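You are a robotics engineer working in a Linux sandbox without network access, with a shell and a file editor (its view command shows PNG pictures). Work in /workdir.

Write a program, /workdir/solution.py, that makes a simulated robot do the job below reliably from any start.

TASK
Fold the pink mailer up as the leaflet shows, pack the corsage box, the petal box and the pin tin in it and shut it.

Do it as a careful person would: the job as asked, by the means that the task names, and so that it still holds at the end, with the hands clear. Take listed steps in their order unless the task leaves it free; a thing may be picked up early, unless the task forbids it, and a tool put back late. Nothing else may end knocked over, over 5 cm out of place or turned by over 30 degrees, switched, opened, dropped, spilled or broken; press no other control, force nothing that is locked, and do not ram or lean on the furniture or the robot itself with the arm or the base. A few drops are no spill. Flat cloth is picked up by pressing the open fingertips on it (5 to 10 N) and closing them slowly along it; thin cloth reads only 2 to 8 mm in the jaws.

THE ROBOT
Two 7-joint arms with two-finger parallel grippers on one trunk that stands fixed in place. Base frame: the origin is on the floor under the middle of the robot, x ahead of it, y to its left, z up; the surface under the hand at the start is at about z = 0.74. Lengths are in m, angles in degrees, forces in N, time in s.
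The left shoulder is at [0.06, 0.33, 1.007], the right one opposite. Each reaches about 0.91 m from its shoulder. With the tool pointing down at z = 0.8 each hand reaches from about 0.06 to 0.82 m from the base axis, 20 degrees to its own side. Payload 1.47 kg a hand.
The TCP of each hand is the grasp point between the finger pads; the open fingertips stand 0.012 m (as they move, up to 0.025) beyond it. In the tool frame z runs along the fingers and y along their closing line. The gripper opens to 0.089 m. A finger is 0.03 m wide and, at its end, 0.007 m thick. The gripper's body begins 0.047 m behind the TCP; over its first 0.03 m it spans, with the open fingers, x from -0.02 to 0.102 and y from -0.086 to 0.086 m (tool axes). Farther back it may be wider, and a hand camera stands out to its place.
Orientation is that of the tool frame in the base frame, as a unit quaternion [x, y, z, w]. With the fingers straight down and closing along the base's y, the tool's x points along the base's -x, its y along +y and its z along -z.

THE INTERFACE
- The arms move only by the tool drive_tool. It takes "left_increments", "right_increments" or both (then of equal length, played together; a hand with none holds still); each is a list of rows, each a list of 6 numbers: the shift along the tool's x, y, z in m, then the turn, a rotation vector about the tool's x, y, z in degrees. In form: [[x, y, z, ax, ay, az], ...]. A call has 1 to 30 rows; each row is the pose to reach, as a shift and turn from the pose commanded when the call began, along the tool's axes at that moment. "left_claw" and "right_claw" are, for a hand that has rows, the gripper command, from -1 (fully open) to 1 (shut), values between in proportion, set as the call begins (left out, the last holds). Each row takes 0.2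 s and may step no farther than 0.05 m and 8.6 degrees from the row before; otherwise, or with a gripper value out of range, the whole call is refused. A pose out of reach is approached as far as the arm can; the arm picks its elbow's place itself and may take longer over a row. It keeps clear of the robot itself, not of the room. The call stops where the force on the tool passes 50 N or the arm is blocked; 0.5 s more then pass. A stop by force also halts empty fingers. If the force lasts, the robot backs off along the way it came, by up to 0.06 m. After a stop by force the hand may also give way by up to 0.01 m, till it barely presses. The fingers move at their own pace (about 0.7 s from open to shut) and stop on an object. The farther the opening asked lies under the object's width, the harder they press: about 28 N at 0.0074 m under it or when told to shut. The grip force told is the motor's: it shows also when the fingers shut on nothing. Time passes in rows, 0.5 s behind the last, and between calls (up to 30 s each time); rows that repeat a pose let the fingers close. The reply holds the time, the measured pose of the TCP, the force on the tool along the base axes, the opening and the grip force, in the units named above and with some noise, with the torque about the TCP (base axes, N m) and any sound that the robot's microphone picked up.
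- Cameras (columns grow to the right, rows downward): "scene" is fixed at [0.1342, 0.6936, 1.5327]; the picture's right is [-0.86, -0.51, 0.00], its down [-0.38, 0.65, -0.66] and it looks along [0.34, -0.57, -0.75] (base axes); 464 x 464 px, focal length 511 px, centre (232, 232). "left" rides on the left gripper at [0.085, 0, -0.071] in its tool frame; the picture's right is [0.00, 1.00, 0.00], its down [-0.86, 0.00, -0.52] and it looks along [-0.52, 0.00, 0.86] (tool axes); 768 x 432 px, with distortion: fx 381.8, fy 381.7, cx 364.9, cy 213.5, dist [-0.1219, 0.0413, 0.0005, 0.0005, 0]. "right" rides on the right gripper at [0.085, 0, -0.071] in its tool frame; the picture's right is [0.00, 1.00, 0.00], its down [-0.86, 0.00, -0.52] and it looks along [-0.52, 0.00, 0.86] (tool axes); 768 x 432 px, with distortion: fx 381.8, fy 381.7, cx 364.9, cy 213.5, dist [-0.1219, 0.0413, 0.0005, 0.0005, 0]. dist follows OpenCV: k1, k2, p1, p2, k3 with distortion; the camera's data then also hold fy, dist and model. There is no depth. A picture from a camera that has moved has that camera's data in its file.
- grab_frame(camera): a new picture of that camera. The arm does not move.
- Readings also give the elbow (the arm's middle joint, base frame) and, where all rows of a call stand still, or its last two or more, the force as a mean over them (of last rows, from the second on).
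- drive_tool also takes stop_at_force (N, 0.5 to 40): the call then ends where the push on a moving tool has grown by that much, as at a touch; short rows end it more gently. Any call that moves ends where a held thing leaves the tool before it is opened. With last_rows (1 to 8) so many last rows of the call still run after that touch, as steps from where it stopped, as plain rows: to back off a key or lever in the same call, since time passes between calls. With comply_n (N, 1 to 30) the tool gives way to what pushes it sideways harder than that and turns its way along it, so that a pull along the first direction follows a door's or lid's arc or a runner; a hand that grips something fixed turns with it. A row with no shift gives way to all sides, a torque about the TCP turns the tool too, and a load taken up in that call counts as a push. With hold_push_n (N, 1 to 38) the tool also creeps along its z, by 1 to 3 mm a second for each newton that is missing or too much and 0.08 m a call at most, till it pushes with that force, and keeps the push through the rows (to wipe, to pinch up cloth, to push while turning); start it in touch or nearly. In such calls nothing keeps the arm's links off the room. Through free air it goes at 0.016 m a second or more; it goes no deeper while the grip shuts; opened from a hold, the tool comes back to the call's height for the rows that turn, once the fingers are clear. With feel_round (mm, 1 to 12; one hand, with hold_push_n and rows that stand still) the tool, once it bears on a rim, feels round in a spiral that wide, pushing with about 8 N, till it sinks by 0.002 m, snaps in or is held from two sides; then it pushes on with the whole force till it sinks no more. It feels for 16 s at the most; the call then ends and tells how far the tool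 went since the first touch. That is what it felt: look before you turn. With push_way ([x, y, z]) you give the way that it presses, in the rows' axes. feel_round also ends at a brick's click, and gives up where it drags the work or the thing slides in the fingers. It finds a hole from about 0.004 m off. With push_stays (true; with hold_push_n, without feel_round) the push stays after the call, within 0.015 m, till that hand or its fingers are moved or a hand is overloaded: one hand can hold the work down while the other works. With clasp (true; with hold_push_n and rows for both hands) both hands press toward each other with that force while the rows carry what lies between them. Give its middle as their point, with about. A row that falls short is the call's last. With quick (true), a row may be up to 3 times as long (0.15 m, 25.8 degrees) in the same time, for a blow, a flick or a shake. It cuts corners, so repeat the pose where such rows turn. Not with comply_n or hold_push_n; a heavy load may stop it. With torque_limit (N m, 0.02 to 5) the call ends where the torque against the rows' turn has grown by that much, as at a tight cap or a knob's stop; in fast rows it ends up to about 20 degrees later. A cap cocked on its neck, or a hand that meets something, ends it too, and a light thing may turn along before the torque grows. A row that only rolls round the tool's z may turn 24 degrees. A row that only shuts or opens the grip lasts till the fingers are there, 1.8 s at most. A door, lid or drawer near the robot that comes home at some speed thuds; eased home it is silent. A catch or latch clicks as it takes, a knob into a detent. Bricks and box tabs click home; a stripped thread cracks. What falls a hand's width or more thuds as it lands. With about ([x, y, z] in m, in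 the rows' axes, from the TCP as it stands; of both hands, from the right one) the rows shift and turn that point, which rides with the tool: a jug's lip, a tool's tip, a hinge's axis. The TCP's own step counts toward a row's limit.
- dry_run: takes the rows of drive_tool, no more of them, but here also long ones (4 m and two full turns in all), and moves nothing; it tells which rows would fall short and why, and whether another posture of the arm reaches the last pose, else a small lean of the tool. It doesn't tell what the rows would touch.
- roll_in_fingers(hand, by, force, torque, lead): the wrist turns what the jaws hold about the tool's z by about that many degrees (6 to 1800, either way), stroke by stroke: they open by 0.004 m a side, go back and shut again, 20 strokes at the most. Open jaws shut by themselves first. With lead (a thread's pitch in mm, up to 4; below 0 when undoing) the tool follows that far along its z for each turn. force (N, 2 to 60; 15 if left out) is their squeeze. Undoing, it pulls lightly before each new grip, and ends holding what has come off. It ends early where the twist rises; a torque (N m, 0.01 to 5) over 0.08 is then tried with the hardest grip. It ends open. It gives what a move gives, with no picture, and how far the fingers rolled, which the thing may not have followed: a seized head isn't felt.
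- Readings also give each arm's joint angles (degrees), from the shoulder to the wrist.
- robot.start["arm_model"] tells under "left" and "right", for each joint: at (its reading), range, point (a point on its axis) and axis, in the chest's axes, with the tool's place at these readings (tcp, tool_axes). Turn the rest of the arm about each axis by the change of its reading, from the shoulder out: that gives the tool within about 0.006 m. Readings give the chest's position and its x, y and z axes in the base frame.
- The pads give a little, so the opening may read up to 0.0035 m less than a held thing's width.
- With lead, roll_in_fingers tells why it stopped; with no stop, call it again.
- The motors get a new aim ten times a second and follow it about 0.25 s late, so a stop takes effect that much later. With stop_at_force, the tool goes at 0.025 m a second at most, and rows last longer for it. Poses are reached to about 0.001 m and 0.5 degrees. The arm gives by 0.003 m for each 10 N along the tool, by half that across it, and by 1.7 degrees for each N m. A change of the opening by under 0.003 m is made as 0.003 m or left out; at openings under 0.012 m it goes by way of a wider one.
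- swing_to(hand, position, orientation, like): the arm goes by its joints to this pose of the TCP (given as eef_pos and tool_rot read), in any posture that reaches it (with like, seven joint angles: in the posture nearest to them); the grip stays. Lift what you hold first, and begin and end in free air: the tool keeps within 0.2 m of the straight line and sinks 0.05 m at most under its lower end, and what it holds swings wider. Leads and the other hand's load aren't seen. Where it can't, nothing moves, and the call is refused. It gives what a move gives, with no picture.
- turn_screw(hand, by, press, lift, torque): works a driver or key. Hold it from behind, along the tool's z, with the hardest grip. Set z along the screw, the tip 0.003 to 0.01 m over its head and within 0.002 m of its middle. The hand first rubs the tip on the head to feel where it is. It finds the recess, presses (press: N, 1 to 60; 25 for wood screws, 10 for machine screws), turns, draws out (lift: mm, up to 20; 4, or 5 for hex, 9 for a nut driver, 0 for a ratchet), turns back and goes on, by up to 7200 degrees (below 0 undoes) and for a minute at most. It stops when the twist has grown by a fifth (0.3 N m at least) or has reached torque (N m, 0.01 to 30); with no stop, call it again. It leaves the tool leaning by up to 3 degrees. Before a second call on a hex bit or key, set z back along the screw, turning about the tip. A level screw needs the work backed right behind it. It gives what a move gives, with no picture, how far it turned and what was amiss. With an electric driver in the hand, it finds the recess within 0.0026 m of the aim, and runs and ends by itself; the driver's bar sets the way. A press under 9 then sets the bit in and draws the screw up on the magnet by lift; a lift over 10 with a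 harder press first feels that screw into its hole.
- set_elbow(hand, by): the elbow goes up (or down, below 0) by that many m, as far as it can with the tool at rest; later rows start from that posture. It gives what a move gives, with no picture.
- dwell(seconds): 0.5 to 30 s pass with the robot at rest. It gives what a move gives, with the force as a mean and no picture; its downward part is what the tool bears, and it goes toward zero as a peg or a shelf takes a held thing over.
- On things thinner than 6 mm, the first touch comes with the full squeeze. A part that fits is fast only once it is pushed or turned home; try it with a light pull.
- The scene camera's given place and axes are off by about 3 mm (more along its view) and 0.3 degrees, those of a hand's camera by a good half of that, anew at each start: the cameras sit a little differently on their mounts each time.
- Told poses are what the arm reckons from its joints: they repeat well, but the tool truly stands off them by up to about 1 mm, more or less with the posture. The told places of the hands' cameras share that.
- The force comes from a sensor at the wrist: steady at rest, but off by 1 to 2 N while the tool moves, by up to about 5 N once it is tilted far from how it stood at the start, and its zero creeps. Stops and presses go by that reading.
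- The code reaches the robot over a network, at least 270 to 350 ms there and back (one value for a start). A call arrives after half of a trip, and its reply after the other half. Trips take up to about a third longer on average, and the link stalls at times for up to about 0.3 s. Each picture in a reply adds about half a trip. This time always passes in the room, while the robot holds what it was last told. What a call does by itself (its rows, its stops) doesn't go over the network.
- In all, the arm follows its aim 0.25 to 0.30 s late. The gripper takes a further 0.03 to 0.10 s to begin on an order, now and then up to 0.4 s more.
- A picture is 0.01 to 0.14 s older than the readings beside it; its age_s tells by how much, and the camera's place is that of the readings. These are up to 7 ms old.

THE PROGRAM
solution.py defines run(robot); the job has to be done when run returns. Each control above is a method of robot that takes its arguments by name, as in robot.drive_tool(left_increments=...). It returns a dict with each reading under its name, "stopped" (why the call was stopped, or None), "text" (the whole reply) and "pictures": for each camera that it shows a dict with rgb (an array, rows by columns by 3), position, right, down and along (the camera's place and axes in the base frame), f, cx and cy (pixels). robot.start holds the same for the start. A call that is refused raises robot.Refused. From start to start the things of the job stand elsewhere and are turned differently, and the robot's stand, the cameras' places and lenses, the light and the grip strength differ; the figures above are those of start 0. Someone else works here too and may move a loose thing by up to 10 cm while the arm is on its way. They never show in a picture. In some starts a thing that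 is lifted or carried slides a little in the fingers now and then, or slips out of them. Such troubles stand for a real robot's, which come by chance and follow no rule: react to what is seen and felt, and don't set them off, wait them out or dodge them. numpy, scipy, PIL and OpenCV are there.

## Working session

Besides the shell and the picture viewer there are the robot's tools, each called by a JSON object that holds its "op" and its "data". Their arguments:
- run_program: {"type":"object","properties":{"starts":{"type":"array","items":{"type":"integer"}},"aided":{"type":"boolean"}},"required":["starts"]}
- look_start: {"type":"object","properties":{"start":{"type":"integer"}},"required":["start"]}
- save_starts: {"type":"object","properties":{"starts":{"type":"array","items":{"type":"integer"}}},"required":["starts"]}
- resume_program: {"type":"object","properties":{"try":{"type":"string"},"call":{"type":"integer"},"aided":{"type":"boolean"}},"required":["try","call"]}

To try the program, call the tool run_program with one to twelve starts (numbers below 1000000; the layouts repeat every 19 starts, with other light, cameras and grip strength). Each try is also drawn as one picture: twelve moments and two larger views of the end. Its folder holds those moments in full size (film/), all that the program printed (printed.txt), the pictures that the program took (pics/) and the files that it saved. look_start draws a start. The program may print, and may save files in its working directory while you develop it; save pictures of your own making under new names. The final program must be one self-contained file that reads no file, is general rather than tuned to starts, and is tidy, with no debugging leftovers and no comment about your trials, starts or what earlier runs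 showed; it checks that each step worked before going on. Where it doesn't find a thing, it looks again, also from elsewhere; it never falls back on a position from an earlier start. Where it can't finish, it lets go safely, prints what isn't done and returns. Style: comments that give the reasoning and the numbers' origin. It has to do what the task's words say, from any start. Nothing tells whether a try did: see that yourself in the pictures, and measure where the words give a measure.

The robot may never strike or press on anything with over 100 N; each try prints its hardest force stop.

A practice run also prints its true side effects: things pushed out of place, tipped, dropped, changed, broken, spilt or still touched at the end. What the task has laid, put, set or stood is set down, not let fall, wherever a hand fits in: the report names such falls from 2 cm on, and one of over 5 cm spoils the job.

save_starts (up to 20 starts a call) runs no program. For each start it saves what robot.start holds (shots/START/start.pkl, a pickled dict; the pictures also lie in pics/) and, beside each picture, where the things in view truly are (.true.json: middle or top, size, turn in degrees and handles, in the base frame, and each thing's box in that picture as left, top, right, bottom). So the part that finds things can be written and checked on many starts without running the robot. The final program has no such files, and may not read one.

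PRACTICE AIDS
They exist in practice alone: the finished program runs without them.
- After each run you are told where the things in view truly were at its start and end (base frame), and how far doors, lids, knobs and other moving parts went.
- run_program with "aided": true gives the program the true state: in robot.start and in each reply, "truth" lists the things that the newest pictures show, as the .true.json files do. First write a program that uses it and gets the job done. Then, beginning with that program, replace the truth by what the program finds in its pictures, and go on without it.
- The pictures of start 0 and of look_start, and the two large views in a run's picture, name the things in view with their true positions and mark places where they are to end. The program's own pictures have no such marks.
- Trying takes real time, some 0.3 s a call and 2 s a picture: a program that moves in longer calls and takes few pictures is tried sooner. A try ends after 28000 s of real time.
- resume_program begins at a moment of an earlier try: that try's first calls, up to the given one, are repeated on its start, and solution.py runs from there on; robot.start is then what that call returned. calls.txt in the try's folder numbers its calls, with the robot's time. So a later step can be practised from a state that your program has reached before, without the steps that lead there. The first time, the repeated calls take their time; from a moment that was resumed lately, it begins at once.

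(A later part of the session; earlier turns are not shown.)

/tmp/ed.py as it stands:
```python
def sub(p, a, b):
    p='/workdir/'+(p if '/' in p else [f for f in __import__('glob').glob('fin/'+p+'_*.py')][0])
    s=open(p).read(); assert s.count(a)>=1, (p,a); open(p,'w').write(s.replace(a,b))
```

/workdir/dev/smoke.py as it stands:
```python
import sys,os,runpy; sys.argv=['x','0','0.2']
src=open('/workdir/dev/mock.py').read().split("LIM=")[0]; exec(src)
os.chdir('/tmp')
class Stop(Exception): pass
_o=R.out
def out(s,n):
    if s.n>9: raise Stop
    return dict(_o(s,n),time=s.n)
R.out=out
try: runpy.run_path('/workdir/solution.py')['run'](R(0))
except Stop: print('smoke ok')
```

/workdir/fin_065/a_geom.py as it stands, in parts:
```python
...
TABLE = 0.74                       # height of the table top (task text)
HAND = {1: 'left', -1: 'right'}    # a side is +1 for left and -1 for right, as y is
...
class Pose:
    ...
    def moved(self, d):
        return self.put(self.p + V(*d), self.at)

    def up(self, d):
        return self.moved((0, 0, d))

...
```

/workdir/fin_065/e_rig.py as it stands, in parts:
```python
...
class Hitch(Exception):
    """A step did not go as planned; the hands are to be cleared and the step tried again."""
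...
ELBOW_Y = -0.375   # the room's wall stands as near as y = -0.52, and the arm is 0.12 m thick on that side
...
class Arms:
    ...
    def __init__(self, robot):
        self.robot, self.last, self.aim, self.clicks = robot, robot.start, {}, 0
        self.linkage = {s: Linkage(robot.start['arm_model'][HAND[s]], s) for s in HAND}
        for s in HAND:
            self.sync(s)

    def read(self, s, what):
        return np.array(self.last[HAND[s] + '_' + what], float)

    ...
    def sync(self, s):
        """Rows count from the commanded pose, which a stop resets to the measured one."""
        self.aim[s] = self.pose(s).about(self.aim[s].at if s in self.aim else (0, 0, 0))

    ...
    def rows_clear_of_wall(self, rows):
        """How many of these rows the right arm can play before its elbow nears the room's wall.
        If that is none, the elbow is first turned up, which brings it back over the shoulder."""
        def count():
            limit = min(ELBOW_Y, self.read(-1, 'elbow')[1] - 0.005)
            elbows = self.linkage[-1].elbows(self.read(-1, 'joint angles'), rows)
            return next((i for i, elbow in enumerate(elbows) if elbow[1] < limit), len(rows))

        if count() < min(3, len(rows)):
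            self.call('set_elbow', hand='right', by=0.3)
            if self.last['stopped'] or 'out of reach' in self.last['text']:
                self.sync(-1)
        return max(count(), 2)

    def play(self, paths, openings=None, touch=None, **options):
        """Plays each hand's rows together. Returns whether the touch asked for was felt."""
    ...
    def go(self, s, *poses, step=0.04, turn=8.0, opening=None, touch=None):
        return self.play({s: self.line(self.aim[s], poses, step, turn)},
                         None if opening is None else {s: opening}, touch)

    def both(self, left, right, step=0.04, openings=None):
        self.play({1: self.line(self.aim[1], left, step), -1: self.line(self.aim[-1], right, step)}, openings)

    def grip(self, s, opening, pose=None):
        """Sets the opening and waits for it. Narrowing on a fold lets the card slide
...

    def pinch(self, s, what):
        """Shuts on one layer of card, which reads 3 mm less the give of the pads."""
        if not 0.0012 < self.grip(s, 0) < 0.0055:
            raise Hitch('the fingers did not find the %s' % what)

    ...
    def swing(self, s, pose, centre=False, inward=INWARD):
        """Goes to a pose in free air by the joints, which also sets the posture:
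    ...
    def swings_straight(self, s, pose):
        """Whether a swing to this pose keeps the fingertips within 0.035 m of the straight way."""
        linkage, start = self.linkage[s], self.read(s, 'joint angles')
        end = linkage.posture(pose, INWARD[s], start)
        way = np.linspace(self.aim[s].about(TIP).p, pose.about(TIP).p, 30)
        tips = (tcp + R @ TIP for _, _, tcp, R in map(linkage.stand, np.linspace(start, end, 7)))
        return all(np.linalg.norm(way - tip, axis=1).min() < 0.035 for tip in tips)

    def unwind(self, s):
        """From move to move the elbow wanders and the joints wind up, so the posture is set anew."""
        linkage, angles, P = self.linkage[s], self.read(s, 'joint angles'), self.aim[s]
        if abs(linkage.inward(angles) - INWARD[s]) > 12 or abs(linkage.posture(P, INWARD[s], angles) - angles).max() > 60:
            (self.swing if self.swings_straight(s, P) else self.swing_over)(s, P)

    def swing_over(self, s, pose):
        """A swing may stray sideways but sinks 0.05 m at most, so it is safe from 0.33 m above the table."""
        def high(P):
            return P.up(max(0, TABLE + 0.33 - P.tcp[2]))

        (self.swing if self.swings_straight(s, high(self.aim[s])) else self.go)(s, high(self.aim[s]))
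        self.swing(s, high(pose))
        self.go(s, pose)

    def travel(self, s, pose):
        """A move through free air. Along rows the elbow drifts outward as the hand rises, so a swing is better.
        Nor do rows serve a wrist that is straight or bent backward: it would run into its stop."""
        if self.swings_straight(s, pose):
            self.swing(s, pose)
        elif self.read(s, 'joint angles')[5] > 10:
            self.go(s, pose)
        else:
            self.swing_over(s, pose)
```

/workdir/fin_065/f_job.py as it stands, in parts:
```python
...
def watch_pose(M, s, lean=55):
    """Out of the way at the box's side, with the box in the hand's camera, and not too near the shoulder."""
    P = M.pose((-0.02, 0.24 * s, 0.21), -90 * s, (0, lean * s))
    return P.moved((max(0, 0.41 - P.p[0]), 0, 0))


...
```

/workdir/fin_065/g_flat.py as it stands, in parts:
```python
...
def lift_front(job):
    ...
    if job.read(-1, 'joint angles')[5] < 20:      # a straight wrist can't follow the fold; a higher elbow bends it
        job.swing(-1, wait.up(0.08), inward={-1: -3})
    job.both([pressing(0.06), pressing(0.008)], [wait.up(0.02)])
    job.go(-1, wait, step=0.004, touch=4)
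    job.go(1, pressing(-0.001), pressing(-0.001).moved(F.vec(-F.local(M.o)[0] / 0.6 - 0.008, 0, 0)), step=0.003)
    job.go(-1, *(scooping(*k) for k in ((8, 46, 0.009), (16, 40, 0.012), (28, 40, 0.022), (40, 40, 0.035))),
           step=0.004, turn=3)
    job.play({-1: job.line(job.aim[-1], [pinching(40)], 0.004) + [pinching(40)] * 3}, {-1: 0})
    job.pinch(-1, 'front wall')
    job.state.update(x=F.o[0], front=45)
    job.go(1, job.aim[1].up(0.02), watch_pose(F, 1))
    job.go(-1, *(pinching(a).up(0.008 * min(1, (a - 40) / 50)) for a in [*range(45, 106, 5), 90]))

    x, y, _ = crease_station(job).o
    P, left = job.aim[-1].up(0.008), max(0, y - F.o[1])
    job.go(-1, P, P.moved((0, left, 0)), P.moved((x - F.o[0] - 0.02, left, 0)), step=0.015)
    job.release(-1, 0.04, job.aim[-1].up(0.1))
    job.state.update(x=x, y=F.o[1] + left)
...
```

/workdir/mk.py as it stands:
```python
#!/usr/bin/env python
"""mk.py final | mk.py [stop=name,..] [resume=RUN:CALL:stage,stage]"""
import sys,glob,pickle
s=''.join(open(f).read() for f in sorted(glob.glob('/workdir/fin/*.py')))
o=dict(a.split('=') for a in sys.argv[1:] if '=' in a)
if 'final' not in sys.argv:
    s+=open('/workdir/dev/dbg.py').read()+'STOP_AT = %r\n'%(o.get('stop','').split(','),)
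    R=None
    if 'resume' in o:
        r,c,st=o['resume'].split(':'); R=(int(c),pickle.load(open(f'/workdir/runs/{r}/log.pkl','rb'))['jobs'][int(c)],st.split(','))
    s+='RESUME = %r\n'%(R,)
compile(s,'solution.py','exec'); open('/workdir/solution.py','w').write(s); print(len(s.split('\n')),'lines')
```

```bash
cd /workdir; cat fin/k_run.py; cat fin/j_lid.py
```

```text
# ---------------------------------------------------------------- the job

WALLS_X = 0.48    # where the arms have the most room round the side walls
LID_X = 0.44      # nearer, so that the left arm reaches behind the upright lid
FLAP_IN = 70      # from this angle on, the steering finger can take the flap in
WING_IN = 78      # from this angle on, a wing's rounded edge guides it into the box


def move_box(job, s, *station):
    job.choose_station(*station)
    job.achieve('moving the box', lambda: job.box.gap(job.station) < 0.015, Job.drag, s)


def fold_walls(job):
    """The leaflet's steps 2 to 5."""
    deeper = iter(np.arange(0, 0.1, 0.0025))      # each new try bends a fold a little farther

    def front_up():
        return job.angle('front') > 33

    job.achieve('calibrating the cameras', lambda: job.calibrated, calibrate)
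    job.achieve('lifting the front wall', front_up, lift_front)
    job.achieve('creasing the front wall', lambda: job.angle('front') > 81,
                lambda job: crease_front(job, 0.0215 - next(deeper)))
    deeper = iter(np.arange(0, 0.1, 0.004))
    job.achieve('folding the back wall', lambda: job.angle('back') > 80 and 70 < job.lid_angle < 97,
                lambda job: fold_back(job, 0.073 - next(deeper)))
    for s, turn in ((1, 100), (-1, 0)):           # farther left, the box must turn for the left wrist to get round
        move_box(job, -s, WALLS_X, BLANK, turn)
        job.achieve('folding the %s ears' % HAND[s],
                    lambda: min(job.angle(ear_name(s, end)) for end in (1, -1)) >= EAR_IN, fold_ears, s)
    for s in (-1, 1):
        job.achieve('raising the %s side' % HAND[s], lambda: job.angle(SIDE[s] + ' outer') > 33, raise_side, s)
    for s in (1, -1):
        job.achieve('locking the %s wall' % HAND[s], lambda: job.tabs[s] >= 2, lock_side, s)


def lock_side(job, s):
    if not job.tabs[-s] and job.angle('back') < 86:
        square_back(job, s)
    roll_side(job, s)


def pack_things(job):
    move_box(job, 1, LID_X, BOX_ROOM)
    for name in [*ITEMS, *ITEMS]:         # twice, as setting one down may shift another
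        job.achieve('packing the ' + name, lambda: is_packed(job, name), pack, name, tries=5)


def close_box(job):
    """The leaflet's steps 6 and 7."""
    job.achieve('folding the wings and the flap',
                lambda: min(job.angle('L wing'), job.angle('R wing')) >= WING_IN and job.angle('flap') >= FLAP_IN,
                fold_lid_parts)
    job.achieve('shutting the lid', lambda: job.lid_angle > 177, shut_lid)


def run(robot):
    job = Job(robot)
    stages = [('finding the things', survey), ('folding the mailer', fold_walls),
              ('packing', pack_things), ('shutting the mailer', close_box)]
    for i, (_, stage) in enumerate(stages):
        try:
            stage(job)
        except (GiveUp, Hitch) as reason:
            print('Stopped: %s. Not done: %s.' % (reason, ', '.join(name for name, _ in stages[i:])))
            try:
                job.clear()
            except Hitch as hitch:
                print('The hands could not be raised: %s.' % hitch)
            return
    print('The mailer is folded, packed and shut.')


# ---------------------------------------------------------------- the lid

# Corners of the two shut fingertips and of their thicker part behind, from the tip, in tool axes.
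FINGERTIP = np.array([(x, y, 0) for x in (-0.015, 0.015) for y in (-0.006, 0.006)]
                     + [(x, y, -0.012) for x in (-0.011, 0.011) for y in (-0.013, 0.013)])


def touching(P, point, normal):
    """Pose P, placed so that the shut fingers just touch the card at this point of its middle plane."""
    return P.put(point + normal * (CARD / 2 + (FINGERTIP @ (P.R.T @ -normal)).max()), TIP)


def toward_front(M, angle):
    """Direction at this angle from the blank's x, over the top toward the front wall."""
    return M.vec(cs(angle)[0], 0, cs(angle)[1])


def lid_pose(M, A, x, y, up, s, lean, at):
    """A pose given as for an upright lid (x behind it, up from its hinge), turned with it to angle A."""
    return M.pose(LID_HINGE + V(x, y, up), -90 * s, lean, at).turned(M.vec(0, 1, 0), 90 - A, M.pt(*LID_HINGE))


def wing_pose(M, A, s, x, out, opening, swing=0):
    """From the side, the front fingertip at x behind the lid and `out` beyond the wing's hinge."""
    y = s * (0.092 + out)
    return lid_pose(M, A, x, y, 0.072 if s > 0 else 0.06, s, (0, 75 * s), (0, s * opening / 2, tip_z(opening))).turned(
        V(0, 0, -s), swing, M.pt(LID_HINGE[0] + x, y, 0))


def fold_wing(job, M, A, s, openings):
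    """A finger rolls the wing round to the lid's inside, with the other finger behind the lid.
    Closing them then creases it without any push on the box. The hand stays on."""
    w = 0.051
    job.go(s, wing_pose(M, A, s, 0.028, 0.08, w, 15), wing_pose(M, A, s, 0.028, 0.04, w, 15), opening=w)
    job.go(s, *(wing_pose(M, A, s, 0.014 * cs(a)[0] - 0.039 * cs(a)[1], 0.037 * cs(a)[0] + 0.004 * cs(a)[1], w, 15 - a / 6)
                for a in range(0, 91, 15)), wing_pose(M, A, s, -0.039, -0.011, w), step=0.007)
    job.state[SIDE[s] + ' wing'] = 98
    job.grip(s, 0.036, wing_pose(M, A, s, -0.033, -0.011, 0.036))
    job.go(s, wing_pose(M, A, s, -0.033, -0.033, 0.036), step=0.006)
    for w in openings:
        if job.grip(s, w, wing_pose(M, A, s, 0.0015 - max(w, 0.007), -0.033, max(w, 0.007))) < 0.009:
            break
    if not 0.004 < job.opening(s) < openings[-1] + 0.011:
        raise Hitch('the wing is not between the fingers')


def leave_wing(job, M, A, s):
    for w in (0.025, 0.045, 0.07):
        job.grip(s, w, wing_pose(M, A, s, 0.003 - w, -0.033, w))
    job.go(s, wing_pose(M, A, s, 0.008 - w, -0.03, w), wing_pose(M, A, s, 0.008 - w, 0.06, w), step=0.025)


def fold_flap(job, M, A):
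    """A shut left finger bends the tuck flap to 150 degrees, which leaves it at 79. Farther, and it would not
    spring against the front wall to keep the lid shut; less, and steering it in would push the box away."""
    def bending(angle):
        P = M.pose((0, 0, 0), -90, (np.interp(angle, (0, 60, 150), (12, 0, -12)), 15))
        point = (M.pt(*LID_HINGE) + 0.12 * toward_front(M, A) + M.vec(0, -0.01, 0)
                 + np.interp(angle, (0, 60), (0.043, 0.038)) * toward_front(M, A + angle))
        return touching(P, point, toward_front(M, A + angle - 90))

    job.go(1, bending(-25).up(0.04), bending(-25), opening=0)
    job.go(1, *(bending(a) for a in range(-15, 121, 15)), step=0.01)
    job.state['flap'] = 79
    job.go(1, *(bending(a) for a in (135, 142, 149, 155, 155)), step=0.005)
    job.go(1, *(bending(a) for a in range(140, 59, -20)), bending(60).up(0.03), step=0.015)


def fold_lid_parts(job):
    """The left hand steadies the lid by its flap while the right folds its wing. The right then
    holds on, and the left folds the flap and the other wing."""
    job.let_go()
    job.both([watch_pose(job.box, 1)], [gate(job.box).up(0.05), watch_pose(job.box, -1)])
    job.drag(1)
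    job.park(1)
    job.look({'lid': job.angle('lid')})
    flat = job.angle('flap') < 25
    M, A = job.box if flat else job.hold(1), job.lid_angle

    def on_flap(up):
        return lid_pose(M, A, 0, -0.04 + 0.36 * (up - 0.125), up, 1, (0, 20), TIP)

    above = M.pose((0.03, 0.15, 0.28), -90, (0, 25))
    if flat:
        job.go(1, above, on_flap(0.21), on_flap(0.195), opening=0.05)
        job.go(1, on_flap(0.125), step=0.015)
        job.pinch(1, 'tuck flap')
    fold_wing(job, M, A, -1, (0.018, 0, 0))
    if flat:
        job.release(1, 0.03, on_flap(0.2))
    else:
        job.let_go()
        job.go(1, above)
    if job.angle('flap') < FLAP_IN:
        fold_flap(job, M, A)
    if job.angle('L wing') < WING_IN:
        job.go(1, M.pose((0.08, 0.18, 0.24), -90, (5, 50)))
        # Shut only to 13 mm, this wing rests just past 90 degrees: clear of the wall, and of the things.
        fold_wing(job, M, A, 1, (0.026, 0.013) if job.angle('L wing') < 60 else (0.022, 0))
        leave_wing(job, M, A, 1)
    job.go(1, watch_pose(M, 1).up(0.12))
    leave_wing(job, M, A, -1)
    job.travel(-1, watch_pose(M, -1).up(0.12))       # high enough to have the flap in the picture
    job.look({'flap': 79, 'L wing': 90, 'R wing': 103}, sweep(0, 125, 'flap', 'L wing', 'R wing'))


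SPAN = 0.085     # opening of the left hand across the lid's hinge


def on_lid(M, angle):
    """The open left hand, its front finger on the lid. From 142 degrees on it turns about the other
    fingertip, which then stands behind the back wall as a stop: the light box slides under 0.3 N."""
    a, axis = max(angle, 142), M.vec(0, 1, 0)
    P = M.pose((0.064, -0.024, 0.054), -90, (0, 40), (-0.015, -SPAN / 2, tip_z(SPAN)))
    P = P.turned(axis, 187 - a, P.p).about((-0.015, SPAN / 2, tip_z(SPAN)))
    return P.turned(axis, 0.2 * (angle - a), P.p).moved(SPAN * (toward_front(M, angle) - toward_front(M, a)))


def from_front(M, point, normal):
    """The shut right fingers on something that faces the robot."""
    return touching(M.pose((0, 0, 0), 90, (-25, -48)), point, normal)


def lower_lid(job):
    """The left hand brings the lid down to 146 degrees, while a right finger holds the box by a wall's top.
    On the way it bends the lid to 158, so that its fold no longer pushes the box off the stop."""
    M, A = job.box, min(job.lid_angle, 140)

    def on_wall(z):
        return M.pose((-0.037, -0.093, z), 0, (0, -65), TIP)

    if A < 125:
        job.go(-1, on_wall(0.09).moved(M.vec(0, -0.08, 0.04)), on_wall(0.085), opening=0)
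        job.go(-1, on_wall(0.06), step=0.002, touch=4)
        job.go(-1, job.aim[-1].up(-0.006), step=0.003)
    behind = 0.025 * toward_front(M, A - 90) + M.vec(0.006, 0, 0)
    job.go(1, on_lid(M, A).moved(behind + M.vec(0.01, 0.16, 0.02)), on_lid(M, A).moved(behind), opening=SPAN)
    job.state['lid'] = 45
    if job.go(1, *(on_lid(M, a) for a in np.linspace(A, 158, 20)), step=0.01, touch=20):
        raise Hitch('something catches under the lid')
    job.go(1, on_lid(M, 152), on_lid(M, 146), step=0.01)


def tuck_flap(job):
    """A right finger, in line with the stop, steers the flap in while the lid goes down: at 152
    degrees of the lid, the flap's end is level with the front wall and clears it from 102 on."""
    M = job.box

    def steering(lid, flap):
        hinge = M.pt(*LID_HINGE) + 0.12 * toward_front(M, lid) + M.vec(0, -0.016, 0)
        down = toward_front(M, lid + flap)
        reach = min(0.04, (hinge[2] - TABLE - 0.086) / -down[2])       # the fingertip stays above the front wall
        return from_front(M, hinge + reach * down, toward_front(M, lid + flap - 90))

    first = steering(146, 55).moved(M.vec(-0.02, 0, 0.01))
    aside = first.moved(M.vec(0, -0.1, 0))
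    lower_lid(job)
    job.go(-1, job.aim[-1].moved(M.vec(0, -0.02, 0.02)), aside, step=0.03, opening=0)
    for flap in (114, 117, 120):      # each new try steers farther
        job.both([on_lid(M, 146)], [first], step=0.03)
        job.go(-1, *(steering(146, a) for a in np.linspace(60, flap, 6)), step=0.005)
        angles = np.linspace(146, 158, 8)
        job.play({1: [on_lid(M, a) for a in angles],
                  -1: [steering(a, np.interp(a, (153, 158), (flap, flap - 4))) for a in angles]})
        job.go(-1, job.aim[-1].moved(M.vec(-0.035, -0.015, 0.01)), aside, step=0.03)
        # On top of the wall the flap props up the lid; outside of it, it springs back to 79 degrees.
        if job.go(1, on_lid(M, 163), step=0.002, touch=5):
            continue
        if not job.fit([job.view(HAND[s]) for s in HAND], {'lid': 71, 'flap': 99}, sweep(59, 104, 'flap'), least=0.4):
            raise Hitch('the mailer is not seen as expected')
        if job.angle('flap') > 90:
            return
    raise Hitch('the flap does not go in')


def shut_lid(job):
    """Only friction keeps the lid shut. So while the left hand presses it home, the right pushes the front
    wall snug against the flap, and the left then lifts off too slowly for the lid to gather speed."""
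    M = job.box
    wall = from_front(M, M.pt(-0.0615, -0.03, 0.052), M.vec(-1, 0, 0))
    if job.lid_angle < 160:
        tuck_flap(job)
    else:
        job.both([on_lid(M, 160).moved(M.vec(0.01, y, 0.04)) for y in (0.14, 0)] + [on_lid(M, 160)],
                 [wall.moved(M.vec(-0.04, -0.1, 0.05))], openings={1: SPAN, -1: 0})
    job.go(1, *(on_lid(M, a) for a in range(164, 191, 4)), step=0.003, touch=12)
    down = job.aim[1]
    job.both([down.up(-0.004)], [wall.moved(M.vec(-0.04, -0.04, 0.03)), wall.moved(M.vec(-0.02, 0, 0))], step=0.02)
    job.go(-1, wall.moved(M.vec(0.012, 0, 0)), step=0.002, touch=3)
    job.go(-1, job.aim[-1].moved(M.vec(-0.025, -0.02, 0.02)), step=0.01)
    job.go(1, down.moved(M.vec(0.003, 0, 0.008)), step=0.001)

    # With its camera underneath, the left hand looks level along the lid, where any gap stands out.
    level = M.pose((0, 0.2, 0.12), 90, (0, 38))
    job.both([job.aim[1].up(0.07), level.up(0.06), level], [watch_pose(M, -1, 70)], step=0.03)
    inside = [{'lid': a, 'flap': 179 - a} for a in range(70, 93, 2)]
    outside = [{'lid': a, 'flap': f} for a in range(35, 70, 5) for f in range(40, 91, 10)]
    job.look({'lid': 90, 'flap': 89}, [inside + outside])
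```

```bash
cd /workdir; rm -rf fin_072; cp -r fin fin_072; cat > /tmp/p.py <<'EOF'
exec(open('/tmp/ed.py').read())
sub('e', '''    def pinch(self, s, what):
        """Shuts on one layer of card, which reads 3 mm less the give of the pads."""
        if not 0.0012 < self.grip(s, 0) < 0.0055:''', '''    def pinch(self, s, what, most=0.0055):
        """Shuts on one layer of card, which reads 3 mm less the give of the pads."""
        if not 0.0012 < self.grip(s, 0) < most:''')
sub('g', "    job.pinch(-1, 'front wall')\n    job.state.update(x=F.o[0], front=45)",
 "    job.pinch(-1, 'front wall', most=0.0075)      # the wall may still lie aslant between the pads\n    job.state.update(x=F.o[0], front=45)")
sub('e', '''        def count():
            limit = min(ELBOW_Y, self''', '''        def count(y=ELBOW_Y):
            limit = min(y, self''')
sub('e', '''                self.sync(-1)
        return max(count(), 2)''', '''                self.sync(-1)
            if count(ELBOW_Y - 0.035) < min(2, len(rows)):
                raise Hitch('the right elbow would come too near the wall')
        return max(count(), 2)''')
sub('e', '''            (self.swing if self.swings_straight(s, P) else self.swing_over)(s, P)

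    def swing_over(self, s, pose):
        """A swing may stray sideways but sinks 0.05 m at most, so it is safe from 0.33 m above the table."""
        def high(P):
            return P.up(max(0, TABLE + 0.33 - P.tcp[2]))

        (self.swing if self.swings_straight(s, high(self.aim[s])) else self.go)(s, high(self.aim[s]))
        self.swing(s, high(pose))
        self.go(s, pose)
''', '''            self.swing_safely(s, P)

    def swing_safely(self, s, pose):
        """A swing that strays sideways sinks 0.05 m at most, so it is safe from 0.33 m above the table."""
        def high(P):
            return P.up(max(0, TABLE + 0.33 - P.tcp[2]))

        if self.swings_straight(s, pose):
            self.swing(s, pose)
        else:
            (self.swing if self.swings_straight(s, high(self.aim[s])) else self.go)(s, high(self.aim[s]))
            self.swing(s, high(pose))
            self.go(s, pose)
''')
sub('e', '''        if self.swings_straight(s, pose):
            self.swing(s, pose)
        elif self.read(s, 'joint angles')[5] > 10:
            self.go(s, pose)
        else:
            self.swing_over(s, pose)
''', '''        if self.read(s, 'joint angles')[5] > 10 and not self.swings_straight(s, pose):
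            self.go(s, pose)
        else:
            self.swing_safely(s, pose)
''')
sub('f', '''            for s in HAND:
                self.unwind(s)
            self.both(*([watch_pose(M, s).moved(shift)] for s in HAND))
''', '''            for s in (-1, 1):
                self.swing_safely(s, watch_pose(M, s).moved(shift))
''')
EOF
python /tmp/p.py; grep -n "swing_over" fin/*.py dev/*.py; python mk.py; python dev/smoke.py | tail -2
```

```text
1944 lines
Stopped: the blank or the table's edge was not found. Not done: finding the things, folding the mailer, packing, shutting the mailer.
```

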